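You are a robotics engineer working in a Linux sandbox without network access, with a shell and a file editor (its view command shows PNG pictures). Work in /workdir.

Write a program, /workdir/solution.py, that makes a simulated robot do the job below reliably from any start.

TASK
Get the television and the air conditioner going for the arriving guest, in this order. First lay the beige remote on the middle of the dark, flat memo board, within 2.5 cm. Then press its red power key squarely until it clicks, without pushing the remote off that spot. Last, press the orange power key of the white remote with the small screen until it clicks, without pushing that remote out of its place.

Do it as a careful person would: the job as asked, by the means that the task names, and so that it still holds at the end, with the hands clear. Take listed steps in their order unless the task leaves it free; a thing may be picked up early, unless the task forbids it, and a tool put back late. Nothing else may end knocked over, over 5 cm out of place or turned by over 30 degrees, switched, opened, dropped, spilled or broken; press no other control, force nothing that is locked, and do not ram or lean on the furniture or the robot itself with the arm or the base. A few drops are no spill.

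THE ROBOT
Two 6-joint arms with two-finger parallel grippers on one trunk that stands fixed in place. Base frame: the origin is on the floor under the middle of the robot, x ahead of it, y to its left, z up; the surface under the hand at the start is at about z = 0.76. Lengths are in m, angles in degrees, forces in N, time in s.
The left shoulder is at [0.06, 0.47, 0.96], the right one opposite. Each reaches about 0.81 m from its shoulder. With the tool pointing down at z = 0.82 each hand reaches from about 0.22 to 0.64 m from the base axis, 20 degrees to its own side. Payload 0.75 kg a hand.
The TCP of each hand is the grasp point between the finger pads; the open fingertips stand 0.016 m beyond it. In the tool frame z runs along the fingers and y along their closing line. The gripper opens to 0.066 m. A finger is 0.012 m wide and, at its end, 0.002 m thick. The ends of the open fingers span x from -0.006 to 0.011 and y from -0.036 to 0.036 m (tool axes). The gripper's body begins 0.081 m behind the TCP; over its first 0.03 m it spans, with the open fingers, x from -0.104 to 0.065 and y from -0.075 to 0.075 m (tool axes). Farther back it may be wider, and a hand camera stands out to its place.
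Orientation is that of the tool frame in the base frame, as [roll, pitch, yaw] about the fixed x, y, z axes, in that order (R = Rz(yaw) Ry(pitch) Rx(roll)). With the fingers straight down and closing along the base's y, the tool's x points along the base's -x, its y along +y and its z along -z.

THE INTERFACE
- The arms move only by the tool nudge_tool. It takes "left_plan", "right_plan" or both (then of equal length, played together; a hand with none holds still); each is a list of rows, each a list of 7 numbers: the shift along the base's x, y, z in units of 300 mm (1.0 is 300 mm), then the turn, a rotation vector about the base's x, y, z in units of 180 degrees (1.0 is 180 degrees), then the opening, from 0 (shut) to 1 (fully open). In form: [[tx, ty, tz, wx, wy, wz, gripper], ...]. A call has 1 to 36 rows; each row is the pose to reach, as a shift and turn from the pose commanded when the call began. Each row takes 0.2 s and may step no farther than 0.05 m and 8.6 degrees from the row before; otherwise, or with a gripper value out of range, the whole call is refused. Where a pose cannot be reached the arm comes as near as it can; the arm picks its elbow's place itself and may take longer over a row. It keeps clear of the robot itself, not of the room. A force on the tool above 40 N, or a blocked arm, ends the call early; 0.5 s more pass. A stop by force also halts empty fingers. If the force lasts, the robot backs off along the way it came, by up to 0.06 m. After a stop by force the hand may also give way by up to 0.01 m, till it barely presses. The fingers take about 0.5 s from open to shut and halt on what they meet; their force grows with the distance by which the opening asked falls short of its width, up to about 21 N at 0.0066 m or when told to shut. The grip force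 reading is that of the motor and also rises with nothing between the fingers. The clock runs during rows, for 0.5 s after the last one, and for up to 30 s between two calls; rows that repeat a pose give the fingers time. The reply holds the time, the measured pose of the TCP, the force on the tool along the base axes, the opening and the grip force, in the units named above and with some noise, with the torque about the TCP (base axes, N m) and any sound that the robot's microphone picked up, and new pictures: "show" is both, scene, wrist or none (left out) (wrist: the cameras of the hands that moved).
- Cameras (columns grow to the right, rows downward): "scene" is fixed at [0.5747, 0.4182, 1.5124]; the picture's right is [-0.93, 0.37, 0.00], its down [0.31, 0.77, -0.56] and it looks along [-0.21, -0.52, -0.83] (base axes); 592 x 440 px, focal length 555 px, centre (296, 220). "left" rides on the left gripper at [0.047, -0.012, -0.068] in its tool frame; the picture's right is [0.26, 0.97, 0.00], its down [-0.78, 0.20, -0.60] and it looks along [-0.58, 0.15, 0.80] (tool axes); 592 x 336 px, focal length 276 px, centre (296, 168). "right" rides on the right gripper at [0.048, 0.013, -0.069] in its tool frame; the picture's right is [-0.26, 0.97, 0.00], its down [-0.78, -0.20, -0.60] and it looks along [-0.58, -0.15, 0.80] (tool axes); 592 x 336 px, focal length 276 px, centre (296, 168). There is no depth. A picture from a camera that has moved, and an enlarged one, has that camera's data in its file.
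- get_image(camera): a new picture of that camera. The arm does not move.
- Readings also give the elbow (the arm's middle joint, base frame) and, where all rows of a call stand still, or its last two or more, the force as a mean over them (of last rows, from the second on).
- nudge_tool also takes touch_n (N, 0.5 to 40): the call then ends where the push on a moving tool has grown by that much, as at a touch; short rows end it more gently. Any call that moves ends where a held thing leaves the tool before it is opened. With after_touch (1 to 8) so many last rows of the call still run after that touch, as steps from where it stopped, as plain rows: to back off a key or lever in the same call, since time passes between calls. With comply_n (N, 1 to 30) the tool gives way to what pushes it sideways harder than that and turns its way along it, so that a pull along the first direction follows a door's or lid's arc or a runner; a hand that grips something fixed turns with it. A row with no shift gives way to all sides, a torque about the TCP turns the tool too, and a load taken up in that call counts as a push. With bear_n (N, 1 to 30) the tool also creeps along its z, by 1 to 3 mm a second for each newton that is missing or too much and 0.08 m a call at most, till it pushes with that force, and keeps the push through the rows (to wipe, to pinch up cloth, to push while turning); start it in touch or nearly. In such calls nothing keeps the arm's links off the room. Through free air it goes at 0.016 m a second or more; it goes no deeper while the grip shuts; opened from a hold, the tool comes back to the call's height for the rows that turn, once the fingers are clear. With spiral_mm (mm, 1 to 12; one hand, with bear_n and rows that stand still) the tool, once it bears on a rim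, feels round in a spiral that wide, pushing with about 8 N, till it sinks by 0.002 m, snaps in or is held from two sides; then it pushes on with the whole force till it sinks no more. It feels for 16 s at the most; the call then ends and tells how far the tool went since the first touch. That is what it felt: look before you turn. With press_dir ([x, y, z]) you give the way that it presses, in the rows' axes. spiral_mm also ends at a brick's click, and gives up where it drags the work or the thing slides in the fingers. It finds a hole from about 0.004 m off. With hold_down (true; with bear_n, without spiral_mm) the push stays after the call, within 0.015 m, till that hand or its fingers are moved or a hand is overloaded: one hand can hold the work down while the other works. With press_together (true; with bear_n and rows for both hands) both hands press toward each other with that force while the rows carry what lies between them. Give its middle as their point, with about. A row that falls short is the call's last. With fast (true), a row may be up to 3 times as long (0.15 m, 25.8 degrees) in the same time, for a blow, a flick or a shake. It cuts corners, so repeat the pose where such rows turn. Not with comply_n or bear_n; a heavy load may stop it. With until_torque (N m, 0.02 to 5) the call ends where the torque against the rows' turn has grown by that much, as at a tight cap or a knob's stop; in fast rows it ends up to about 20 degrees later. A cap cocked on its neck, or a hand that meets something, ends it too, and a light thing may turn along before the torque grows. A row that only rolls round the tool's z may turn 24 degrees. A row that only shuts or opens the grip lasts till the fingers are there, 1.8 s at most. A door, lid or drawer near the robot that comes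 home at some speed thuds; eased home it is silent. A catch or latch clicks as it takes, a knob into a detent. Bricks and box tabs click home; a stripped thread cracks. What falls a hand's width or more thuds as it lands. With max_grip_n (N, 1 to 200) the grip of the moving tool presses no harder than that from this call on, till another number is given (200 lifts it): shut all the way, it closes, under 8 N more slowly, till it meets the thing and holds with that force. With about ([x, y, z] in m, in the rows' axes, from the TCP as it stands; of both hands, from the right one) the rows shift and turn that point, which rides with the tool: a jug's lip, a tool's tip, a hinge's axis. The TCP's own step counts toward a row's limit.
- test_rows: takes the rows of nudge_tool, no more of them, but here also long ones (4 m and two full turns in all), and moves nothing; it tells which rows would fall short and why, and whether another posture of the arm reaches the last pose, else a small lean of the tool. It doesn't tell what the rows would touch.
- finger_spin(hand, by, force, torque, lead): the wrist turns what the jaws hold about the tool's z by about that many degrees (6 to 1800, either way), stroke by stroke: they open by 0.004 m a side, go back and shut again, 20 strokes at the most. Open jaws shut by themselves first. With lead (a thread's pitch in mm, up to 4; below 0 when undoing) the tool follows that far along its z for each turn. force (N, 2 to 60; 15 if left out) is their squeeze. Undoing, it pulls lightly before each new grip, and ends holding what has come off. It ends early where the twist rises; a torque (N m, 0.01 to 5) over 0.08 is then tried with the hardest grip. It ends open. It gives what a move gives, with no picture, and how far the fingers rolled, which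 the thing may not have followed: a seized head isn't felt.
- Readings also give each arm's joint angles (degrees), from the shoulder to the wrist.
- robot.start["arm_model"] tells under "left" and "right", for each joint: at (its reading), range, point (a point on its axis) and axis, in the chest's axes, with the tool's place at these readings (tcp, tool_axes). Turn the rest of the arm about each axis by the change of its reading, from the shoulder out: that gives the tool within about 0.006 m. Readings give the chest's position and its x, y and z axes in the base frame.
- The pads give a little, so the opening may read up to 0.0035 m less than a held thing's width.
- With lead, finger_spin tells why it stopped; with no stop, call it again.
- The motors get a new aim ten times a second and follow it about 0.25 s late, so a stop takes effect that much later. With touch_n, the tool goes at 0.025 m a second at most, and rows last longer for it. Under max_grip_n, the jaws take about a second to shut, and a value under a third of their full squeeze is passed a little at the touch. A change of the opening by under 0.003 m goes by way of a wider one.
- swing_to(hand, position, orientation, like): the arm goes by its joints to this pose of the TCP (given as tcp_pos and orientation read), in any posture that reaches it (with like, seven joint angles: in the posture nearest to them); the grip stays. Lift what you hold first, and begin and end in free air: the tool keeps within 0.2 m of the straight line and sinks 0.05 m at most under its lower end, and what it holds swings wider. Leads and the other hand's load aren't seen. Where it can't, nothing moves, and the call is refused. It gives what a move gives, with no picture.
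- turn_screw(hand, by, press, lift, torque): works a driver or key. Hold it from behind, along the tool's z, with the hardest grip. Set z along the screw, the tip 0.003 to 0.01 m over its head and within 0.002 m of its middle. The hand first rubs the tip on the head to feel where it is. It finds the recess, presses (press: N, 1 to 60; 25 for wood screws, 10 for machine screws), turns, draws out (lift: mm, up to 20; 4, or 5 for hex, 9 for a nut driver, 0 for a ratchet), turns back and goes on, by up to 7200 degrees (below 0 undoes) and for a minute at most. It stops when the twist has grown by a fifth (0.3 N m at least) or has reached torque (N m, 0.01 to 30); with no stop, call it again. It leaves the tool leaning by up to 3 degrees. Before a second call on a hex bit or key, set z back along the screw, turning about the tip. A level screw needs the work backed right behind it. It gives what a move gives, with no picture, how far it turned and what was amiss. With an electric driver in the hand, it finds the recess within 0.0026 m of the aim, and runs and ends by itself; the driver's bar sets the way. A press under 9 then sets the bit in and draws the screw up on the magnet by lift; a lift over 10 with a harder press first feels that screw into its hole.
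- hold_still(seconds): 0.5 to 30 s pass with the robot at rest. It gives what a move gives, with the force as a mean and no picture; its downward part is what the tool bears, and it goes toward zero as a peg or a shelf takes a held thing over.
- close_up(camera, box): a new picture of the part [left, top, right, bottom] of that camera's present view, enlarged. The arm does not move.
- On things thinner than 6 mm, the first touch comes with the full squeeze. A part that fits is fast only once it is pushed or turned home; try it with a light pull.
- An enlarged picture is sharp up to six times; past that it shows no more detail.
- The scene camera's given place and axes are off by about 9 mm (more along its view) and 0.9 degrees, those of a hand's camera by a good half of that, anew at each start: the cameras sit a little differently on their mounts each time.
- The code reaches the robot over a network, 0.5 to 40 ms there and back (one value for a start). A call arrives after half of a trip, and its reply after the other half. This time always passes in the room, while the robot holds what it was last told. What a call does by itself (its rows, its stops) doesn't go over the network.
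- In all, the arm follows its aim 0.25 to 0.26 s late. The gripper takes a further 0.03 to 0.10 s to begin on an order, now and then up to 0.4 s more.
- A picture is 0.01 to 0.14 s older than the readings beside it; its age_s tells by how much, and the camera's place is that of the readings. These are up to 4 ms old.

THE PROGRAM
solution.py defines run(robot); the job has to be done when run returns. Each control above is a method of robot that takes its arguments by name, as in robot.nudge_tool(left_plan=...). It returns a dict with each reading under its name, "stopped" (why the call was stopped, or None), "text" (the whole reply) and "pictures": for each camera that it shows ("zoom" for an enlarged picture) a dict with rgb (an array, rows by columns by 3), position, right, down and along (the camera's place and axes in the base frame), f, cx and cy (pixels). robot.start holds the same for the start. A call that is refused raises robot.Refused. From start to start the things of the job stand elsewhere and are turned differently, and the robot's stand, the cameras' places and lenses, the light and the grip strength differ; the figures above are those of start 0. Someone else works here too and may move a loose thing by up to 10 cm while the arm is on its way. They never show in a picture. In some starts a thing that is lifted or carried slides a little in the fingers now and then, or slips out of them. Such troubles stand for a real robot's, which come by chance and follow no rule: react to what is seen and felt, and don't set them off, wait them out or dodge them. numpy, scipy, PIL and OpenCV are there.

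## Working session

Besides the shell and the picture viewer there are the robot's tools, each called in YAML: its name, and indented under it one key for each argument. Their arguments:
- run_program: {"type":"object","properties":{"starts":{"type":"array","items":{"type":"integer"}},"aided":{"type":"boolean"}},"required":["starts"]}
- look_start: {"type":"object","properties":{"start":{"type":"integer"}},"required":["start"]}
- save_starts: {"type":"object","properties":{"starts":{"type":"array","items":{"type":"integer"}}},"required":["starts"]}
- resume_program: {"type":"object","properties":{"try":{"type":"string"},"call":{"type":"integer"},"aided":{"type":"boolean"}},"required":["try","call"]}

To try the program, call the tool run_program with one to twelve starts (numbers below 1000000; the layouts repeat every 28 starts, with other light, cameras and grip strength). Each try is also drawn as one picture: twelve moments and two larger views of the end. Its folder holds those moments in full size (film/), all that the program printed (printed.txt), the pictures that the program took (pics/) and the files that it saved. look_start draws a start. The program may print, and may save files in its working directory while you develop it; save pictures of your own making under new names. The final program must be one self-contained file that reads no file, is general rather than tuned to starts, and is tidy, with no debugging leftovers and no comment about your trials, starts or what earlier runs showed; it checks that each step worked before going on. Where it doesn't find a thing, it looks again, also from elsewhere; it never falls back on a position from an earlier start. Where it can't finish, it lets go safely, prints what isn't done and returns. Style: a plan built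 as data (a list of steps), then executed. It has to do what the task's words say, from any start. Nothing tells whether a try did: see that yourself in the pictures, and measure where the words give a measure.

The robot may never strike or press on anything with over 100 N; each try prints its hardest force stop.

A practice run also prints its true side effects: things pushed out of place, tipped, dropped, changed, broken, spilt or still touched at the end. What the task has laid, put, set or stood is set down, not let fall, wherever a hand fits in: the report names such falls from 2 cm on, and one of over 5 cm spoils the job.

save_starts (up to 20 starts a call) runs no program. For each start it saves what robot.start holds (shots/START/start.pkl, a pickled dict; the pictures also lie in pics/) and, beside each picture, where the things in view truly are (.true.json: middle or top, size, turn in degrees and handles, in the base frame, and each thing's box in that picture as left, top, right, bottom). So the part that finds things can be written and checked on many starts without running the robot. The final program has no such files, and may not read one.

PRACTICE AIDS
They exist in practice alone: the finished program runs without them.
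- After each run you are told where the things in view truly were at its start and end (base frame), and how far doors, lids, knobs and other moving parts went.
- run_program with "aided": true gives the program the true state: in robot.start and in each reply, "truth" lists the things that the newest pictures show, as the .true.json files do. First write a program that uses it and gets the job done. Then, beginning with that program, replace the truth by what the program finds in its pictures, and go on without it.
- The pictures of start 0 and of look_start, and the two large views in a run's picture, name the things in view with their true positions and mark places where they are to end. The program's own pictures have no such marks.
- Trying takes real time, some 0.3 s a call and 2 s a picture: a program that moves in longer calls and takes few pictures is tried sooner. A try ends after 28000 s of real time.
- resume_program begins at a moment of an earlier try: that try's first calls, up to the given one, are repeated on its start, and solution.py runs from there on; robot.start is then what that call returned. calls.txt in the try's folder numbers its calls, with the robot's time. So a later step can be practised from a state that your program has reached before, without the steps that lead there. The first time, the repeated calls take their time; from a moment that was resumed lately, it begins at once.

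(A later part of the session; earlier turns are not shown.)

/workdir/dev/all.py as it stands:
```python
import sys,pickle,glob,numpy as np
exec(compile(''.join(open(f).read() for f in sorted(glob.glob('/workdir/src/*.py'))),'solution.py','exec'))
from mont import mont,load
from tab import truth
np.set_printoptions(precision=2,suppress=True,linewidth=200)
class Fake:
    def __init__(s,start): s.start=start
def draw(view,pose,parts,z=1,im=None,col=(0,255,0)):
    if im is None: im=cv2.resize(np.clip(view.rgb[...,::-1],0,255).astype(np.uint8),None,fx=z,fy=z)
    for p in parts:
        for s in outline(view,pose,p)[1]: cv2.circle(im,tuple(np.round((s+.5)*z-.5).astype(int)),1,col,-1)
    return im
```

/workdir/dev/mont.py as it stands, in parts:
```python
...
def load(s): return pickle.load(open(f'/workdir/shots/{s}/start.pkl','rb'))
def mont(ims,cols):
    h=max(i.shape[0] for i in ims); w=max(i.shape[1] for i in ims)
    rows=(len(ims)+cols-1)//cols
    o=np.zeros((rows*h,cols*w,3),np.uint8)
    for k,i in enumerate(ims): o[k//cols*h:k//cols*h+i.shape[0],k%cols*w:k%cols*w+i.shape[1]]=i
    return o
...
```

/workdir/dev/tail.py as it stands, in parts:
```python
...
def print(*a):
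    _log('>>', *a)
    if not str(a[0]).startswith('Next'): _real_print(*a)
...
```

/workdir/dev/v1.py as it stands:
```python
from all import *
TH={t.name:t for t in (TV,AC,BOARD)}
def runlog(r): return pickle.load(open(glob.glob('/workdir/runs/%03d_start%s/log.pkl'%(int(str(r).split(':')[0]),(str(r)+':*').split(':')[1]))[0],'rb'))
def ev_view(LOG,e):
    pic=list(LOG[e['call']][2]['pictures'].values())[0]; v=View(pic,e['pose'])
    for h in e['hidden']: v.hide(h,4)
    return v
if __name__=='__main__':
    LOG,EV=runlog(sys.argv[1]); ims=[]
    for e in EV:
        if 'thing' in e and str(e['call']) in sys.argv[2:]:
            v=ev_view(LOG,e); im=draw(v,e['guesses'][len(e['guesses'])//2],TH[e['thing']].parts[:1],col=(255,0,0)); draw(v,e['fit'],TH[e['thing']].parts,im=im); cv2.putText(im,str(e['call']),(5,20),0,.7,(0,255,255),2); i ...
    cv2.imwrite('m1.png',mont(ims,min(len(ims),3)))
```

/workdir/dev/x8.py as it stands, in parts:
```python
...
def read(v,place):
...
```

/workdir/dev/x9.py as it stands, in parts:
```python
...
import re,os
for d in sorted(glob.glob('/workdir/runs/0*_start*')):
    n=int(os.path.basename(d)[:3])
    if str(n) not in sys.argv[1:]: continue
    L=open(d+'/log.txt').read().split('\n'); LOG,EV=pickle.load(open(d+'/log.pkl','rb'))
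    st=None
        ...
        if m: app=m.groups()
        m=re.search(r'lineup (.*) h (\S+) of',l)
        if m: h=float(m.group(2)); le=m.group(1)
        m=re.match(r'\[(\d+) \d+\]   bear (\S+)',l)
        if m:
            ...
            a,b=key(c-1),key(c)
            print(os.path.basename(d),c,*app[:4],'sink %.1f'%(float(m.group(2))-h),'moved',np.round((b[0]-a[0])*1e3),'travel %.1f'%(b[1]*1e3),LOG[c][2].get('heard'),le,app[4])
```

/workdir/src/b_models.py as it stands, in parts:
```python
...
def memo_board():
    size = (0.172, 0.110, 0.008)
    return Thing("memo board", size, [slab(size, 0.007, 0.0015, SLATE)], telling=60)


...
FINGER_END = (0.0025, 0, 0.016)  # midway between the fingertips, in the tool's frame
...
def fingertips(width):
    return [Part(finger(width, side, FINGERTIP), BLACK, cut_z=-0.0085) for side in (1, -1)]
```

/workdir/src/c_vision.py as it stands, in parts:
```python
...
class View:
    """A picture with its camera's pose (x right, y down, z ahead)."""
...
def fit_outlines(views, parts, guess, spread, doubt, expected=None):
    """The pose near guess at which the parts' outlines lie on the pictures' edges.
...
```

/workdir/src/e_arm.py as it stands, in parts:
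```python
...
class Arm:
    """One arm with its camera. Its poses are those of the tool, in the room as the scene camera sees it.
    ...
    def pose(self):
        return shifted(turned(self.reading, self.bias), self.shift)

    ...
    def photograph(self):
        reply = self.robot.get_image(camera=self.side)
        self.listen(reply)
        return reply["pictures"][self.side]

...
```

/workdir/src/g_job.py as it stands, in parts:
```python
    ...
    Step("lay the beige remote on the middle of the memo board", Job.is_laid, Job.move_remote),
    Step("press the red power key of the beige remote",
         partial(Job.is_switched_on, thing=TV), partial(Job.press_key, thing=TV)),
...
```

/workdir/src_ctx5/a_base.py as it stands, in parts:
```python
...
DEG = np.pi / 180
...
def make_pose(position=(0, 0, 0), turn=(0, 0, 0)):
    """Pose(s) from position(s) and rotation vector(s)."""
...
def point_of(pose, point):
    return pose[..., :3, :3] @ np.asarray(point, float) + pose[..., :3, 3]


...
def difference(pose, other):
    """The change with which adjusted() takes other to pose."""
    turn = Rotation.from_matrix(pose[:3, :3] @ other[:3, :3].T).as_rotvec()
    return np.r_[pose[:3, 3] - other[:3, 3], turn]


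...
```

```bash
cd /workdir/dev; cat > x10.py <<'E'
from v1 import *
import re,os
rows=[]
for d in sorted(glob.glob('/workdir/runs/0*_start*')):
    n=int(os.path.basename(d)[:3])
    if n<int(sys.argv[1]) or n==24: continue
    try: L=open(d+'/log.txt').read().split('\n'); LOG,EV=pickle.load(open(d+'/log.pkl','rb'))
    except Exception: continue
    st=None;h=None
    for l in L:
        if 'Next' in l: st=l if 'press the red' in l else None
        if not st: continue
        m=re.search(r'lineup (.*) h (\S+) of',l)
        if m: h=float(m.group(2))
        m=re.match(r'\[(\d+) \d+\]   bear (\S+)',l)
        if m and h:
            c=int(m.group(1))
            def get(nm,i):
                for j in range(i,0,-1):
                    for t in LOG[j][2].get('truth',[]):
                        if t['name']==nm: return t
            k,b=get('TV power key',c-1),get('memo board',c-1)
            if not k: continue
            y=b['yaw']*DEG; o=np.subtract(k['centre'],b['centre'])[:2]
            rows.append((abs(o@[np.cos(y),np.sin(y)])*1e3,os.path.basename(d),c,'sink %.1f'%(float(m.group(2))-h),'travel %.1f'%(get('TV power key',c)['now']*1e3)))
for r in sorted(rows)[::-1][:25]: print('%.0f'%r[0],*r[1:])
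E
python3 x10.py 15; grep -n "TV = \|BOARD = \|AC = " -A12 ../src/b_models.py | head -70
```

```text
52 020_start32 75 sink 0.3 travel 1.5
52 021_start38 132 sink 0.0 travel 1.5
50 023_start54 76 sink 0.3 travel 1.5
50 023_start48 81 sink 0.5 travel 1.5
50 023_start49 106 sink -0.7 travel 1.5
50 025_start62 121 sink -0.6 travel 1.5
50 025_start60 80 sink 0.5 travel 1.5
48 025_start61 84 sink 7.4 travel -0.0
47 020_start33 78 sink -0.7 travel 1.5
40 021_start35 300 sink -0.3 travel 1.5
40 025_start64 179 sink -0.6 travel 1.5
39 021_start36 117 sink -0.7 travel 1.5
38 025_start63 77 sink 0.1 travel 1.5
37 021_start37 168 sink -0.6 travel 1.5
35 023_start52 113 sink -0.4 travel 1.5
34 023_start53 74 sink 0.5 travel 1.5
33 021_start42 78 sink 0.5 travel 1.5
32 025_start56 124 sink 0.3 travel 1.5
32 023_start51 174 sink 0.5 travel 1.5
31 021_start41 119 sink -0.3 travel 1.5
31 023_start47 80 sink -0.8 travel 1.5
30 025_start65 119 sink 0.0 travel 1.5
29 023_start50 75 sink 0.5 travel 1.5
22 023_start55 202 sink -0.8 travel 1.5
21 023_start46 119 sink -0.8 travel 1.5
```

```bash
cd /workdir/dev; grep -n "def fingertips" -B22 -A14 ../src/b_models.py; cat r1.py | head -40
```

```text
88-
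89-
90-def water_bottle():
91-    parts = [button((0, 0), 0.03, 0.03, 0.015, 0.163, 0.178, WHITE),
92-             button((0, 0), 0.058, 0.058, 0.029, 0, 0.15, [])]
93-    return Thing("bottle", (0.058, 0.058, 0.178), parts)
94-
95-
96-TV, AC, BOARD, TRAY, BOTTLE = tv_remote(), ac_remote(), memo_board(), wooden_tray(), water_bottle()
97-
98-
99-def finger(width, side, sections):
100-    """Corners of one finger in the tool's frame, from sections (z, x range, y range off its inner face)."""
101-    return np.array([[x, side * (width / 2 + y), z] for z, xs, ys in sections for x in xs for y in ys])
102-
103-
104-FINGER_END = (0.0025, 0, 0.016)  # midway between the fingertips, in the tool's frame
105-FINGERTIP = [(0.016, (-0.0024, 0.0075), (0, 0.0021)), (-0.009, (-0.0115, 0.0127), (0.0022, 0.0125))]
106-WHOLE_FINGER = [(0.016, (-0.003, 0.008), (0, 0.0025)), (-0.024, (-0.018, 0.018), (0.003, 0.02)),
107-                (-0.044, (-0.026, 0.029), (0.004, 0.026))]
108-
109-
110:def fingertips(width):
111-    return [Part(finger(width, side, FINGERTIP), BLACK, cut_z=-0.0085) for side in (1, -1)]
112-
from v1 import *
import v1
G=best_fit.__globals__
np.set_printoptions(precision=1)
def replay(run,free):
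    G['FREE']=free
    LOG,EV=runlog(run); C=np.eye(4); seq=[]; out=[]; last=-9
    for e in EV:
        if 'thing' not in e or LOG[e['call']][0]!='get_image' or e['thing']=='memo board' or len(e['guesses']) in (3,10): continue
        th=TH[e['thing']]; k=e['guesses'][0]
        if e['call']-last>12: seq=[]; out.append(seq); C=np.eye(4)
        last=e['call']
        e2=dict(e,pose=C@e['pose'],hidden=[transform(C,h) for h in e['hidden']]); v=ev_view(LOG,e2)
        p=best_fit(v,th,e['guesses'],expected=k)
        if p is not None and agree(p,k,.024,.013): C=k@np.linalg.inv(p)@C
        else: p=None
        if e['ok']: C=C@e['fit']@np.linalg.inv(k)
        tip=point_of(e['pose'],(0,0,.1)); near=point_of(k,np.clip(point_of(np.linalg.inv(k),tip),(-.063,-.02,.017),(.063,.02,.017)))
        seq.append((e['call'],e['ok'],p is not None,(point_of(C,near)-near)*1e3,np.degrees(Rotation.from_matrix(C[:3,:3]).as_rotvec()),None if p is None else np.degrees(np.linalg.norm(difference(p,k)[3:]))))
    return out
if __name__=='__main__':
    t=float(sys.argv[1])
    for run in sys.argv[2:]:
        for seq in replay(run,(0.01,0.01,0.008,t,t,0.1)):
            s=seq[-1]; print(run,s[0],''.join('ab'[0] if a and b else 'N' if a else 'Y' if b else '-' for _,a,b,*_ in seq),s[3],s[4],' '.join('%.1f'%x[5] for x in seq if x[5] is not None))
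```

```bash
cd /workdir; cat src/a_base.py src/b_models.py
```

```text
"""Lay the beige remote on the memo board, press its power key, then press the white remote's.

The scene camera finds the things and the obstacles. The hand cameras, calibrated on their own
fingertips, guide every grasp, set-down and key press. Lengths are in m, angles in rad.
"""
from contextlib import suppress
from copy import copy
from dataclasses import dataclass, field
from functools import partial
from itertools import product

import cv2
import numpy as np
from scipy.spatial.transform import Rotation

DEG = np.pi / 180
UP = np.array([0.0, 0.0, 1.0])

DESK_Z = 0.76
DESK_MIDDLE = np.array([0.52, 0.0, DESK_Z])
WALL_HEIGHT, WALL_THICKNESS = 0.123, 0.02  # the upstand between the robot and the desk
MAP_CELL = 0.004

OPEN = 0.066
STRADDLE = 0.046  # the narrowest opening that still passes over the beige remote
TRAVEL_Z = 1.02  # clears everything on the desk
STANDOFF = 0.085  # height over its goal from which a hand comes down
CARRY_HEIGHT = 0.026
KEY_STROKE = 0.015  # how far beyond a key's top the soft arm is aimed, for a push of about 10 N
AMPLE = 0.03  # more clearance than this is no gain
REGRASP_COST = 12
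MAX_ATTEMPTS = 24


class Setback(Exception):
    """A step did not work out; it may be tried again after a fresh look."""


class GiveUp(Exception):
    """The job cannot be finished safely."""


# ---------------------------------------------------------------- poses (4 x 4 matrices)

def make_pose(position=(0, 0, 0), turn=(0, 0, 0)):
    """Pose(s) from position(s) and rotation vector(s)."""
    position, turn = np.broadcast_arrays(np.asarray(position, float), np.asarray(turn, float))
    pose = np.zeros(position.shape[:-1] + (4, 4))
    matrices = Rotation.from_rotvec(turn.reshape(-1, 3).copy()).as_matrix()
    pose[..., :3, :3] = matrices.reshape(position.shape + (3,))
    pose[..., :3, 3] = position
    pose[..., 3, 3] = 1
    return pose


def turn_about(axis, angle):
    i, j = {"x": (1, 2), "y": (2, 0), "z": (0, 1)}[axis]
    pose = np.tile(np.eye(4), np.shape(angle) + (1, 1))
    pose[..., i, i] = pose[..., j, j] = np.cos(angle)
    pose[..., j, i] = np.sin(angle)
    pose[..., i, j] = -pose[..., j, i]
    return pose


def flat_pose(x, y, z, yaw):
    return shifted(turn_about("z", yaw), np.stack(np.broadcast_arrays(x, y, z), -1))


def transform(pose, points):
    return np.asarray(points) @ np.swapaxes(pose[..., :3, :3], -1, -2) + pose[..., None, :3, 3]


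def point_of(pose, point):
    return pose[..., :3, :3] @ np.asarray(point, float) + pose[..., :3, 3]


def adjusted(pose, change):
    """The pose shifted by change[:3] and turned about its own origin by change[3:], in base axes."""
    return shifted(turned(pose, Rotation.from_rotvec(change[3:]).as_matrix()), change[:3])


def difference(pose, other):
    """The change with which adjusted() takes other to pose."""
    turn = Rotation.from_matrix(pose[:3, :3] @ other[:3, :3].T).as_rotvec()
    return np.r_[pose[:3, 3] - other[:3, 3], turn]


def line(start, goal, step=0.015):
    """Poses at even steps along the straight way from start to goal."""
    change = difference(goal, start)
    count = int(max(np.linalg.norm(change[:3]), 0.15 * np.linalg.norm(change[3:])) / step) + 1
    return np.array([adjusted(start, change * (k + 1) / count) for k in range(count)])


def shifted(pose, shift):
    change = np.zeros(np.shape(shift)[:-1] + (4, 4))
    change[..., :3, 3] = shift
    return pose + change


def turned(pose, rotation):
    """The pose(s) turned about their own origins by a rotation matrix in base axes."""
    result = pose.copy()
    result[..., :3, :3] = rotation @ pose[..., :3, :3]
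    return result


def yaw_of(pose):
    return np.arctan2(pose[..., 1, 0], pose[..., 0, 0])


def levelled(pose, z):
    return flat_pose(pose[0, 3], pose[1, 3], z, yaw_of(pose))


def wrapped(angle):
    return (angle + np.pi) % (2 * np.pi) - np.pi


def gap_between(pose, other):
    """Level distance between the origins."""
    return np.linalg.norm(pose[..., :2, 3] - other[..., :2, 3], axis=-1)


def grid(*axes):
    """All combinations of these values, as one flat array for each axis."""
    return [axis.ravel() for axis in np.meshgrid(*axes)]


# ---------------------------------------------------------------- what the things look like

# Directions in RGB along which the inside of an outline differs from its outside.
PALE = [(0, 1, 0), (0.7, 0, -0.7)]
DARK = [(-0.5, -0.8, -0.3)]
WARM = [(0.2, -0.7, -0.7)]
SLATE = [(-0.8, 0.2, 0.55)]
TAN = [(0, 1, 0)]
WHITE = [(0.3, 0.3, 0.3)]
BLACK = [(-1, 0, 0)]

# The middle of the white remote's screen, and the strokes that it shows: (across, along) in mm from there.
SCREEN = (0.0491, 0)
DIGITS_WHEN_ON = [[(1.5, -4.6), (7.3, -4.6), (7, -3.3), (2.5, 0.7), (2, 2.7), (3, 4.2), (6, 4.2), (7, 3)],
                  [(-6, -4.7), (-6, 4.4), (-5, 4.4), (-0.9, -2), (-0.9, -2.6), (-7.7, -2.6)]]
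DASHES_WHEN_OFF = [[(side * 2, 2), (side * 6.8, 2), (side * 6.8, 3), (side * 2, 3)] for side in (1, -1)]


@dataclass
class Part:
    """A convex solid, and the colour steps (inside minus outside) that may mark its outline."""
    points: np.ndarray
    steps: list
    cut_z: float = -1.0  # below this the solid is only a cut through something larger


@dataclass(eq=False)
class Thing:
    """Origin: the middle of its underside; x runs along its length."""
    name: str
    size: tuple
    parts: list
    key: tuple = None  # the middle of the power key's top
    key_hue: float = None
    telling: int = 150  # so many points of its outlines must be in view to recognise it


def rounded_ring(length, width, radius, z, middle=(0, 0)):
    angle = np.concatenate([np.linspace(k, k + 1, 5) for k in range(4)]) * np.pi / 2
    sx, sy = np.repeat([1, -1, -1, 1], 5), np.repeat([1, 1, -1, -1], 5)
    return np.c_[middle[0] + sx * (length / 2 - radius) + radius * np.cos(angle),
                 middle[1] + sy * (width / 2 - radius) + radius * np.sin(angle), np.full(20, z)]


def slab(size, radius, bevel, steps):
    length, width, height = size
    levels = [(0, 1), (0.3, 0.3), (1, 0)]
    rings = [rounded_ring(length - 2 * inset * bevel, width - 2 * inset * bevel, radius - inset * bevel, z)
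             for depth, inset in levels for z in (depth * bevel, height - depth * bevel)]
    return Part(np.vstack(rings), steps)


def button(middle, length, width, radius, foot, top, steps):
    return Part(np.vstack([rounded_ring(length, width, radius, z, middle) for z in (foot, top)]), steps)


def tv_remote():
    size, foot, top = (0.148, 0.0398, 0.0165), 0.0165, 0.0177
    parts = [slab(size, 0.006, 0.003, PALE),
             button((0.063, -0.0108), 0.0081, 0.0092, 0.003, foot, top, WARM),
             button((0.063, 0.0108), 0.0061, 0.0092, 0.003, foot, top, DARK)]
    parts += [button((x, y), 0.0096, 0.0091, 0.003, foot, top, DARK)
              for x in (0.048, 0.0355) for y in (-0.0115, 0, 0.0115)]
    return Thing("beige remote", size, parts, key=(0.063, -0.0108, top), key_hue=0.22)


def ac_remote():
    size, foot, top = (0.1578, 0.0446, 0.0185), 0.0185, 0.0197
    parts = [slab(size, 0.0083, 0.0022, PALE),
             button((-0.030, -0.0095), 0.0092, 0.0126, 0.0032, foot, top, WARM),
             button(SCREEN, 0.0395, 0.0337, 0.0001, foot, foot + 0.0002, DARK),
             button(SCREEN, 0.0347, 0.0298, 0.0001, foot, foot + 0.0004, DARK)]
    parts += [button((x, y), 0.0094, 0.0127, 0.0032, foot, top, DARK)
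              for x in (-0.051, -0.030, -0.011, 0.008) for y in (-0.0095, 0.0095) if x != -0.030 or y > 0]
    return Thing("white remote", size, parts, key=(-0.030, -0.0095, top), key_hue=0.46)


def memo_board():
    size = (0.172, 0.110, 0.008)
    return Thing("memo board", size, [slab(size, 0.007, 0.0015, SLATE)], telling=60)


def wooden_tray():
    corners = [(end * x, side * y, z) for end in (1, -1) for side in (1, -1)
               for x, y, z in ((0.208, 0.138, 0), (0.21, 0.14, 0.044), (0.21, 0.065, 0.062))]
    return Thing("tray", (0.42, 0.28, 0.044), [Part(np.array(corners), TAN)])


def water_bottle():
    parts = [button((0, 0), 0.03, 0.03, 0.015, 0.163, 0.178, WHITE),
             button((0, 0), 0.058, 0.058, 0.029, 0, 0.15, [])]
    return Thing("bottle", (0.058, 0.058, 0.178), parts)


TV, AC, BOARD, TRAY, BOTTLE = tv_remote(), ac_remote(), memo_board(), wooden_tray(), water_bottle()


def finger(width, side, sections):
    """Corners of one finger in the tool's frame, from sections (z, x range, y range off its inner face)."""
    return np.array([[x, side * (width / 2 + y), z] for z, xs, ys in sections for x in xs for y in ys])


FINGER_END = (0.0025, 0, 0.016)  # midway between the fingertips, in the tool's frame
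FINGERTIP = [(0.016, (-0.0024, 0.0075), (0, 0.0021)), (-0.009, (-0.0115, 0.0127), (0.0022, 0.0125))]
WHOLE_FINGER = [(0.016, (-0.003, 0.008), (0, 0.0025)), (-0.024, (-0.018, 0.018), (0.003, 0.02)),
                (-0.044, (-0.026, 0.029), (0.004, 0.026))]


def fingertips(width):
    return [Part(finger(width, side, FINGERTIP), BLACK, cut_z=-0.0085) for side in (1, -1)]
```

```bash
cd /workdir/dev; cat ../src/c_vision.py; cat > x11.py <<'E'
from v1 import *
ims=[]
for a in sys.argv[1:]:
    run,call=a.rsplit(':',1); LOG,EV=runlog(run)
    e=[e for e in EV if 'thing' in e and e['call']==int(call)][-1]
    v=ev_view(LOG,e); z=6; x0,y0=240,55
    im=cv2.resize(np.clip(v.rgb[y0:y0+90,x0:x0+90,::-1]*1.0,0,255).astype(np.uint8),None,fx=z,fy=z,interpolation=cv2.INTER_CUBIC)
    im=(255*(im/255.)**.7).astype(np.uint8)
    for h in e['hidden']:
        for p in v.project(h[:4]): cv2.circle(im,tuple(np.round((p-(x0,y0)+.5)*z).astype(int)),2,(0,255,0),-1)
    cv2.putText(im,a,(5,20),0,.7,(0,255,255),2); ims.append(im)
cv2.imwrite('m1.png',mont(ims,3))
E
python3 x11.py 25:61:83 25:62:120 25:59:80 25:65:118 25:57:127 25:60:79
```

```text
# ---------------------------------------------------------------- pictures and outline fitting

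class View:
    """A picture with its camera's pose (x right, y down, z ahead)."""

    def __init__(self, picture, pose=None):
        self.rgb = cv2.GaussianBlur(picture["rgb"].astype(np.float32), (0, 0), 0.7)
        self.pose = camera_pose(picture) if pose is None else pose
        self.f = picture["f"]
        self.centre = np.array([picture["cx"], picture["cy"]]) - 0.5
        self.clear = np.zeros(self.rgb.shape[:2], np.uint8)
        self.clear[2:-2, 2:-2] = 1
        self.hidden = []

    def pixels(self, points):
        local = (points - self.pose[:3, 3]) @ self.pose[:3, :3]
        return self.centre + self.f * local[..., :2] / np.maximum(local[..., 2:], 0.005)

    def on_level(self, pixels, z):
        """Where the rays through these pixels meet the height z."""
        flat = (np.asarray(pixels, float) - self.centre) / self.f
        rays = flat @ self.pose[:3, :2].T + self.pose[:3, 2]
        return self.pose[:3, 3] + rays * (z - self.pose[2, 3]) / rays[..., 2:]

    def sample(self, pixels, image=None):
        pixels = np.clip(pixels, -9, 9999).astype(np.float32)
        return cv2.remap(self.rgb if image is None else image, pixels, None, cv2.INTER_LINEAR)

    def colours(self, points):
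        return self.sample(self.pixels(points)[None])[0]

    def shows(self, points):
        return self.sample(self.pixels(points)[None], self.clear)[0] > 0

    def hide(self, points, margin=3):
        """Leave out what lies behind the convex solid with these corners."""
        self.hidden.append(points)
        hull = cv2.convexHull(np.clip(self.pixels(points), -9999, 9999).astype(np.int32))
        cv2.fillConvexPoly(self.clear, hull, 0)
        cv2.polylines(self.clear, [hull], True, 0, 2 * margin)


def camera_pose(picture):
    pose = make_pose(picture["position"])
    axes = np.array([picture["right"], picture["down"], picture["along"]]).T
    pose[:3, :3] = Rotation.from_matrix(axes).as_matrix()
    return pose


def outline(view, pose, part):
    """Evenly spread points of a part's outline that are in view: own coordinates, pixels, normals."""
    pixels = view.pixels(transform(pose, part.points))
    start = cv2.convexHull(pixels.astype(np.float32), returnPoints=False)[:, 0]
    end = np.roll(start, -1)
    sides = pixels[end] - pixels[start]
    lengths = np.linalg.norm(sides, axis=1) + 1e-9
    reached = np.cumsum(lengths)
    marks = np.arange(0, reached[-1], np.clip(np.sqrt(reached[-1]) / 4, 2, 10))
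    side = np.searchsorted(reached, marks)
    share = 1 - (reached[side] - marks)[:, None] / lengths[side, None]
    depth = (transform(pose, part.points) - view.pose[:3, 3]) @ view.pose[:3, 2]
    near, far = np.maximum(depth[start[side], None], 0.005), np.maximum(depth[end[side], None], 0.005)
    weight = share * near / (share * near + (1 - share) * far)
    points = (1 - weight) * part.points[start[side]] + weight * part.points[end[side]]
    spots = pixels[start[side]] + share * sides[side]
    normals = sides[side, ::-1] * [1, -1] / lengths[side, None]
    seen = (view.sample(spots[None], view.clear)[0] > 0) & (points[:, 2] > part.cut_z)
    return points[seen], spots[seen], normals[seen]


def edge_offsets(view, spots, normals, steps, reach):
    """How far along each normal the fitting colour step lies, in pixels; nan where there is none."""
    along = np.arange(-reach - 1.5, reach + 1.6, 0.5)
    rays = spots[:, None] + along[:, None] * normals[:, None]
    aside = normals[:, None, ::-1] * [1, -1]
    colours = sum(view.sample(rays + k * aside) for k in (-1, 0, 1)) / 3
    strength = ((colours[:, :-4] - colours[:, 4:]) @ np.array(steps).T).max(-1)
    strength *= view.sample(rays[:, 2:-2], view.clear)
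    before, here, after = strength[:, :-2], strength[:, 1:-1], strength[:, 2:]
    along = along[3:-3]
    merit = np.where((here > before) & (here >= after) & (here > 6),
                     np.sqrt(np.abs(here)) * np.exp(-0.7 * (along / reach) ** 2), 0)
    best = np.arange(len(spots)), merit.argmax(1)
    bend = np.minimum(before[best] - 2 * here[best] + after[best], -1e-6)
    offsets = along[best[1]] + 0.25 * (before[best] - after[best]) / bend
    return np.where(merit[best] > 0, offsets, np.nan)


def match_edges(views, pose, parts, reach):
    """Per view: outline points, their normals, the edges found for them and their parts' numbers."""
    matches = []
    for view in views:
        found = [(np.zeros((0, 3)), np.zeros((0, 2)), np.zeros((0, 2)), np.zeros(0, int))]
        for number, part in enumerate(parts):
            points, spots, normals = outline(view, pose, part)
            if len(points):
                offsets = edge_offsets(view, spots, normals, part.steps, reach(view))
                found.append((points, normals, spots + offsets[:, None] * normals, np.full(len(points), number)))
        matches.append([np.concatenate(column) for column in zip(*found)])
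    return matches


def edge_errors(views, pose, matches):
    return np.concatenate([((view.pixels(transform(pose, points)) - edges) * normals).sum(1)
                           for view, (points, normals, edges, _) in zip(views, matches)])


@dataclass
class Fit:
    pose: np.ndarray
    seen: np.ndarray
    matched: np.ndarray

    def share(self):
        """The share of the visible outline that lies on an edge of the picture."""
        return self.matched.sum() / max(self.seen.sum(), 1)

    def merit(self):
        """Like share, but lower where little is in view."""
        return self.matched.sum() / (self.seen.sum() + 10)


def fit_outlines(views, parts, guess, spread, doubt, expected=None):
    """The pose near guess at which the parts' outlines lie on the pictures' edges.

    doubt: how far off guess may be. What the edges leave open is taken from the expected pose (else from guess);
    spread tells how freely each of the six coordinates may leave that.
    """
    pose, spread = guess, np.asarray(spread)
    expected = guess if expected is None else expected
    distance = np.linalg.norm(point_of(guess, parts[0].points.mean(0)) - views[0].pose[:3, 3])
    for shrink in (1, 1, 0.7, 0.5, 0.35, 0.25, 0.15, 0.1, 0, 0):
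        def reach(view):
            return np.ceil(np.clip(shrink * doubt * view.f / distance, 2, 40))
        matches = match_edges(views, pose, parts, reach)
        slack = np.concatenate([np.full(len(match[0]), 0.3 * reach(view)) for view, match in zip(views, matches)])
        for _ in range(3):
            errors = edge_errors(views, pose, matches)
            slopes = np.array([edge_errors(views, adjusted(pose, step), matches) - errors
                               for step in np.eye(6) * 1e-5]).T / 1e-5
            good = np.isfinite(errors)
            weights = 0.3 / (slack[good] ** 2 + errors[good] ** 2)
            normal = slopes[good].T * weights @ slopes[good] + np.diag(spread ** -2.0)
            pull = slopes[good].T @ (weights * errors[good]) + difference(pose, expected) / spread ** 2
            pose = adjusted(pose, -np.linalg.solve(normal, pull))
    numbers = np.concatenate([match[3] for match in matches])
    limits = np.concatenate([np.full(len(match[0]), max(1.0, 0.0004 * view.f / distance))
                             for view, match in zip(views, matches)])
    close = np.abs(np.nan_to_num(edge_errors(views, pose, matches), nan=99)) < limits
    return Fit(pose, np.bincount(numbers, minlength=len(parts)), np.bincount(numbers[close], minlength=len(parts)))
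Traceback (most recent call last):
  File "/workdir/dev/x11.py", line 10, in <module>
    for p in v.project(h[:4]): cv2.circle(im,tuple(np.round((p-(x0,y0)+.5)*z).astype(int)),2,(0,255,0),-1)
             ^^^^^^^^^
AttributeError: 'View' object has no attribute 'project'
```

View /workdir/dev/m1.png

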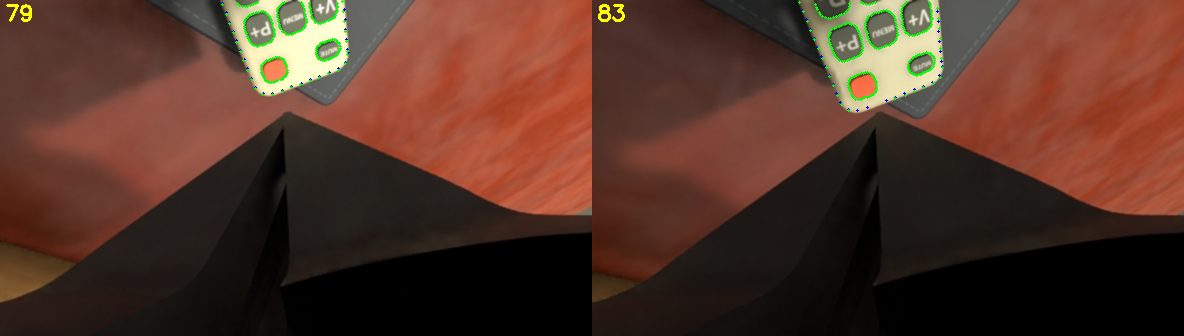

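```bash
cd /workdir/dev; sed -i 's/v.project(/v.pixels(/' x11.py; python3 x11.py 25:61:83 25:62:120 25:59:80 25:65:118 25:57:127 25:60:79
```

```text
(no output)
```

View /workdir/dev/m1.png

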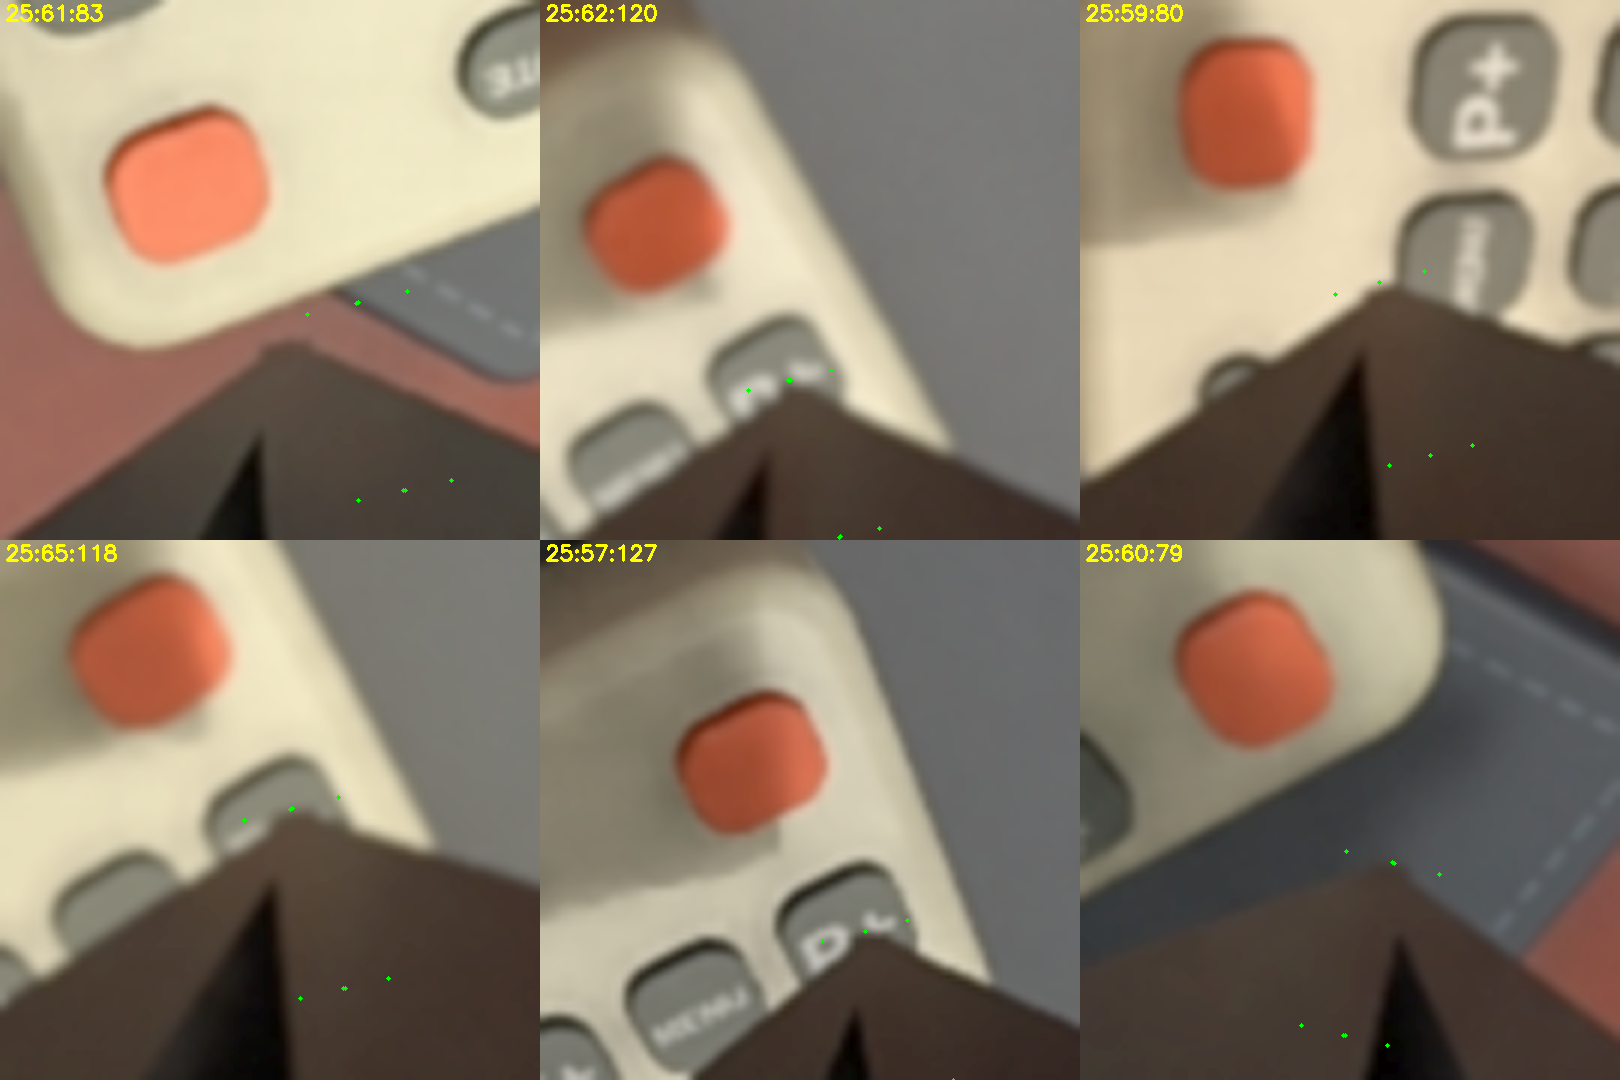

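```bash
cd /workdir/dev; cat > x12.py <<'E'
from v1 import *
class R:
    def __init__(s,start,pic): s.start=start; s.pic=pic
    def get_image(s,camera): return {'pictures':{camera:s.pic}}
def calib(run,side):
    LOG,EV=runlog(run)
    i=next(i for i,(n,k,r) in enumerate(LOG) if n=='get_image' and k['camera']==side)
    arm=Arm(R(LOG[0][2],LOG[i][2]['pictures'][side]),side)
    arm.width=next(r[side+'_gripper_width'] for n,k,r in LOG[i::-1] if side+'_gripper_width' in r)
    return arm,LOG,EV
if __name__=='__main__':
    arm,LOG,EV=calib(sys.argv[1],sys.argv[2])
    pics=arm.robot.start['pictures'][arm.side],arm.photograph()
    views=[View(p,arm.given_mount) for p in pics]
    fits=[fit_outlines(views, fingertips(arm.width), make_pose((x, y, 0)), [0.008] * 3 + [0.01] * 3, 0.005) for x, y in product(np.linspace(-0.012, 0.012, 5), repeat=2)]
    for f in sorted(fits,key=lambda f:-f.matched.sum())[:8]: print(f.matched,f.seen,difference(f.pose,np.eye(4))*([1e3]*3+[57.3]*3))
    f=max(fits,key=lambda f:f.matched.sum())
    cv2.imwrite('m1.png',mont([draw(v,f.pose,fingertips(arm.width),2) [:400] for v in views],1))
E
python3 x12.py 25:61 right
```

```text
[86 41] [92 92] [ 6.49  5.75 -8.15 -0.26 -0.22  1.16]
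[84 38] [92 90] [ 6.31  5.88 -7.58 -0.34 -0.24  1.2 ]
[77 38] [90 88] [ 5.24  6.74 -4.44 -0.62 -0.42  1.51]
[20 73] [84 88] [ 5.26 -3.73 -3.43  0.64 -0.78 -1.92]
[11 76] [84 88] [ 4.47 -3.2  -4.55 -0.04 -0.14 -0.27]
[11 74] [84 88] [ 4.52 -3.1  -4.73  0.02 -0.16 -0.22]
[13 68] [84 94] [  3.69 -13.06  -9.89  -0.16   0.07  -0.07]
[ 7 68] [78 84] [ 1.   -6.99  3.03 -0.18 -0.06  0.17]
```

View /workdir/dev/m1.png

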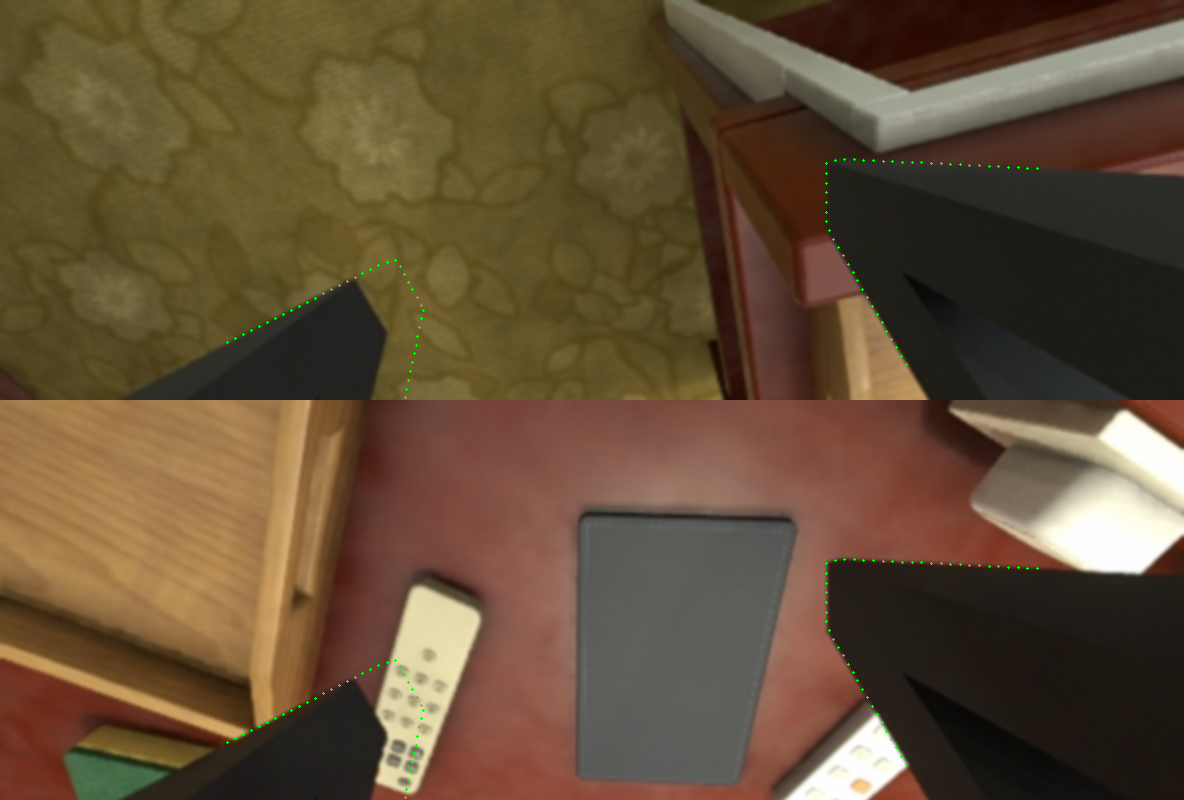

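```bash
cd /workdir/dev; cat > x13.py <<'E'
from x12 import *
import os,time
from multiprocessing import Pool
def job(a):
    run,side=a
    try: arm,LOG,EV=calib(run,side)
    except Exception as e: return None
    pics=arm.robot.start['pictures'][arm.side],arm.photograph()
    views=[View(p,arm.given_mount) for p in pics]
    def best(gs): return max((fit_outlines(views, fingertips(arm.width), g, [0.008] * 3 + [0.01] * 3, 0.005) for g in gs),key=lambda f:f.matched.sum())
    s=np.linspace(-0.012, 0.012, 5)
    f0=best([make_pose((x,y,0)) for x,y in product(s,s)])
    ax=arm.given_mount[:3,:3]
    f1=best([make_pose(ax@(x,y,z)) for x,y,z in product(s,s,(-.018,-.009,0,.009,.018))])
    d=lambda f:np.r_[f.pose[:3,3]@ax*1e3,difference(f.pose,np.eye(4))[3:]*57.3]
    return run,side,f0.matched/f0.seen,f1.matched/f1.seen,d(f1),(point_of(f0.pose,FINGER_END)-point_of(f1.pose,FINGER_END))*1e3
runs=['%d:%s'%(int(os.path.basename(d)[:3]),d.split('start')[1]) for d in sorted(glob.glob('/workdir/runs/0*_start*')) if int(os.path.basename(d)[:3]) in (20,21,23,25)]
with Pool(2) as p:
    for r in p.imap(job,list(product(runs,('right','left')))):
        if r: print(*r)
E
time python3 x13.py
```

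```text
20:29 right [0.99 1.  ] [0.99 1.  ] [-5.94  8.72 -3.71  0.2  -0.33  0.26] [-0.    0.    0.01]
20:29 left [0.93 1.  ] [0.96 1.  ] [ 3.34 -5.63  4.8  -0.13 -0.07  0.08] [-0.   -0.    0.01]
20:30 right [1. 1.] [1. 1.] [-1.41  1.12 13.94  0.36  0.16 -0.53] [-0.01  0.    0.03]
20:30 left [0.99 0.94] [1.   0.95] [ 0.45 -2.09 -2.3  -0.41  0.14  0.23] [-0.  0.  0.]
20:32 right [0.99 0.99] [0.99 0.99] [-1.42 -0.42 -1.3   0.16 -0.1   0.13] [ 0.   -0.   -0.01]
20:32 left [1. 1.] [1. 1.] [ 1.46 -0.56 -4.8  -0.12  0.27  0.45] [ 0.  0. -0.]
20:33 right [0.99 0.99] [0.99 0.99] [-3.04  1.4   2.16  0.25 -0.15  0.03] [ 0.   -0.   -0.03]
20:33 left [0.88 0.99] [0.93 0.99] [ 6.03  5.15  5.39 -0.37  0.32  0.34] [-0.01 -0.    0.03]
21:35 right [0.99 1.  ] [0.99 1.  ] [ 1.84 -1.87  3.42  0.09  0.13 -0.33] [-0.   -0.   -0.01]
21:35 left [0.98 1.  ] [0.99 1.  ] [-1.75 -3.86 -0.52  0.13  0.29  0.13] [-0.01 -0.    0.04]
21:36 right [1.   0.99] [1.   0.99] [ 1.21  1.71  5.13 -0.31 -0.09  0.58] [ 0.   -0.   -0.01]
21:36 left [1. 1.] [1. 1.] [ 4.29 -0.99 -9.42 -0.39  0.01  0.01] [-0.   -0.    0.02]
21:37 right [0.99 0.98] [0.99 0.98] [-1.22  0.45  0.44  0.2   0.1  -0.11] [ 0.   -0.   -0.01]
21:37 left [1.   0.96] [1.   0.96] [ 5.86  1.52  4.17 -0.38 -0.3   0.37] [-0. -0.  0.]
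21:38 right [0.99 1.  ] [1. 1.] [-4.43 -0.9  -0.16  0.04  0.13 -0.45] [-0.01  0.    0.03]
21:38 left [0.99 0.95] [0.99 0.95] [ 5.59  2.68  7.94 -0.31 -0.27  0.03] [-0.    0.    0.01]
21:39 right [0.99 0.98] [0.99 0.99] [ -0.12  -0.6  -10.97  -0.04   0.01  -0.47] [-0.    0.    0.01]
21:39 left [0.99 0.96] [1.   0.96] [ 1.25 -3.73  5.1  -0.21 -0.12  0.48] [-0.    0.    0.01]
21:40 right [0.99 1.  ] [0.99 1.  ] [ 4.6   1.37 -3.26  0.73 -0.13 -0.83] [ 0.01 -0.   -0.02]
21:40 left [0.96 0.97] [0.98 0.97] [2.03 2.47 8.13 0.11 0.03 0.01] [-0.01 -0.    0.05]
21:41 right [1. 1.] [1. 1.] [ 4.39 -2.67  7.32 -0.06  0.06 -0.31] [ 0.   -0.   -0.01]
21:41 left [0.91 0.95] [1.   0.95] [ 4.71  0.56 -1.67 -0.26  0.06  0.26] [-0.01 -0.    0.04]
21:42 right [0.99 1.  ] [0.99 1.  ] [-0.98  2.76 -7.5   0.25  0.22 -0.22] [ 0.   -0.   -0.01]
21:42 left [1.   0.96] [1.   0.98] [-1.5   2.37  7.88  0.12  0.04 -0.02] [-0.   -0.    0.01]
21:43 right [1.   0.98] [1.   0.98] [  2.39  -2.61 -10.17  -0.15   0.34   0.32] [-0.  0.  0.]
21:43 left [1.   0.99] [1.   0.99] [ 4.98 -0.66 12.57 -0.25 -0.05  0.07] [ 0.01 -0.   -0.03]
21:45 right [0.99 1.  ] [0.99 1.  ] [ 3.74 -0.77  5.16  0.34  0.03 -0.25] [-0.01 -0.    0.03]
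21:45 left [0.95 0.94] [1.   0.96] [-0.33  0.37  6.24 -0.43  0.1   0.59] [-0.01 -0.    0.04]
23:46 right [1.   0.99] [1. 1.] [-0.74  1.25 -4.38  0.   -0.2   0.38] [-0.01  0.    0.02]
23:46 left [1.   0.99] [1.   0.99] [-0.97  0.57 -1.38  0.03  0.11 -0.26] [ 0.  0. -0.]
23:47 right [0.99 1.  ] [0.99 1.  ] [ 1.62  4.17 -1.87  0.33 -0.08  0.07] [ 0.02 -0.03 -0.06]
23:47 left [0.95 0.99] [0.98 0.99] [-1.57  0.48  0.29  0.07 -0.14  0.2 ] [-0.01 -0.01  0.04]
23:48 right [0.99 1.  ] [0.99 1.  ] [-2.    1.91  0.71  0.16  0.12 -0.16] [-0.   -0.    0.01]
23:48 left [1.   0.97] [1.   0.97] [-4.62 -0.3  20.33  0.29  0.04 -0.17] [ 0.    0.   -0.01]
23:49 right [0.97 0.99] [0.97 0.99] [-2.12 -4.89  5.91  0.02  0.28  0.31] [ 0.    0.   -0.01]
23:49 left [0.99 1.  ] [1. 1.] [-1.77  3.72  2.35 -0.14 -0.03  0.16] [-0.09 -0.06  0.27]
23:50 right [1.   0.97] [1.   0.97] [ 0.62 -1.76  6.16 -0.   -0.55  0.17] [-0.01  0.    0.02]
23:50 left [1.   0.94] [1.   0.94] [ 0.85 -2.13 -9.32  0.17  0.18 -0.31] [-0.   -0.    0.02]
23:51 right [1. 1.] [1. 1.] [ 3.28  1.78 -9.07  0.05  0.25  0.19] [-0.    0.    0.01]
23:51 left [1.   0.94] [1.   0.94] [ 0.61 -7.86 -6.45 -0.25 -0.06  0.26] [-0.   -0.    0.01]
23:52 right [1.   0.99] [1.   0.99] [ 0.89 -7.25 -3.78  0.35  0.34  0.04] [ 0.   -0.    0.01]
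23:52 left [1.   0.99] [1.   0.99] [-9.91 -5.79 12.95 -0.17  0.13  0.31] [ 0. -0. -0.]
23:53 right [0.99 1.  ] [0.99 0.99] [-3.78 -2.35  7.57  0.09 -0.31  0.01] [ 0.03 -0.02 -0.09]
23:53 left [1.   0.95] [1.   0.96] [-0.26 -1.17  2.32  0.36  0.14  0.11] [-0.01 -0.    0.02]
23:54 right [1.   0.99] [1.   0.99] [ 0.36 -1.45 -0.09  0.19 -0.03  0.08] [ 0.01 -0.   -0.02]
23:54 left [1.   0.96] [1.   0.96] [ 5.1  -4.06 -1.05 -0.01  0.27  0.04] [-0.   -0.    0.01]
23:55 right [1.   0.99] [1.   0.99] [-3.43  5.88  0.45  0.49 -0.17 -0.21] [-0.01  0.    0.02]
23:55 left [1.   0.99] [1.   0.99] [ 3.69 -5.15 -3.81 -0.14  0.26 -0.18] [-0.01  0.    0.02]
25:56 right [0.99 0.99] [0.99 0.99] [-4.45  1.63 -4.79  0.72 -0.9  -0.6 ] [-0.    0.    0.01]
25:56 left [1.   0.99] [1.   0.99] [ 1.65 -0.23  0.77 -0.36 -0.16  0.28] [-0.    0.    0.01]
25:57 right [0.99 1.  ] [0.99 1.  ] [ 0.79  0.71  0.44  0.45  0.21 -0.51] [-0.  0.  0.]
25:57 left [0.98 0.99] [1.   0.99] [  2.37  -0.2  -13.3   -0.04   0.06  -0.16] [-0.   -0.    0.02]
25:58 right [0.93 1.  ] [0.95 1.  ] [ 3.36 -3.33  5.67  0.12 -0.02 -0.75] [-0.    0.    0.02]
25:58 left [0.99 1.  ] [1. 1.] [ -2.31  -1.67 -11.71  -0.42   0.04   0.27] [ 0.  0. -0.]
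25:59 right [1. 1.] [1. 1.] [-0.96 -3.97 -3.05  0.03  0.18 -0.  ] [ 0.    0.   -0.01]
25:59 left [0.97 1.  ] [0.99 1.  ] [ 0.91 -1.56 -9.56 -0.03 -0.02 -0.29] [-0.01 -0.01  0.05]
25:60 right [0.99 0.99] [0.99 0.99] [ 0.88 -1.48  3.08  0.17 -0.02  0.04] [-0. -0. -0.]
25:60 left [1. 1.] [1. 1.] [-3.75 -1.93 -4.61 -0.14  0.07  0.24] [-0.   -0.    0.02]
25:61 right [0.93 0.45] [0.94 0.99] [  0.79   2.15 -19.67   0.18   0.12   0.12] [-3.1   2.6   8.92]
25:61 left [0.97 0.91] [1.   0.94] [-2.77 -4.39  6.35  0.38  0.25 -0.21] [-0.    0.    0.02]
25:62 right [1. 1.] [1. 1.] [-3.2   0.71  3.84  0.06 -0.76  0.05] [-0.  0.  0.]
25:62 left [1.   0.96] [1.   0.98] [ 6.56 -0.54 -1.66 -0.07  0.1   0.07] [-0.01 -0.    0.04]
25:63 right [0.88 0.99] [0.88 0.99] [-3.83 -0.96  0.92  0.22 -0.15 -0.51] [-0.  0. -0.]
25:63 left [0.99 0.99] [1.   0.99] [ -0.63  -5.76 -10.44  -0.11  -0.11   0.18] [ 0. -0.  0.]
25:64 right [0.99 1.  ] [0.99 1.  ] [-1.17  2.    3.74 -0.16 -0.31  0.47] [ 0.   -0.   -0.01]
25:64 left [1. 1.] [1. 1.] [-1.23 -0.93  7.24  0.05  0.22 -0.16] [-0.   -0.    0.01]
25:65 right [1.   0.98] [1.   0.98] [ 0.66 -3.68 -6.71  0.1   0.28  0.07] [-0.    0.    0.01]
25:65 left [1.   0.95] [1.   0.95] [ 2.03  0.46  9.95 -0.15 -0.17  0.11] [-0. -0.  0.]
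real	2m13.400s
user	4m18.839s
sys	0m1.015s
```

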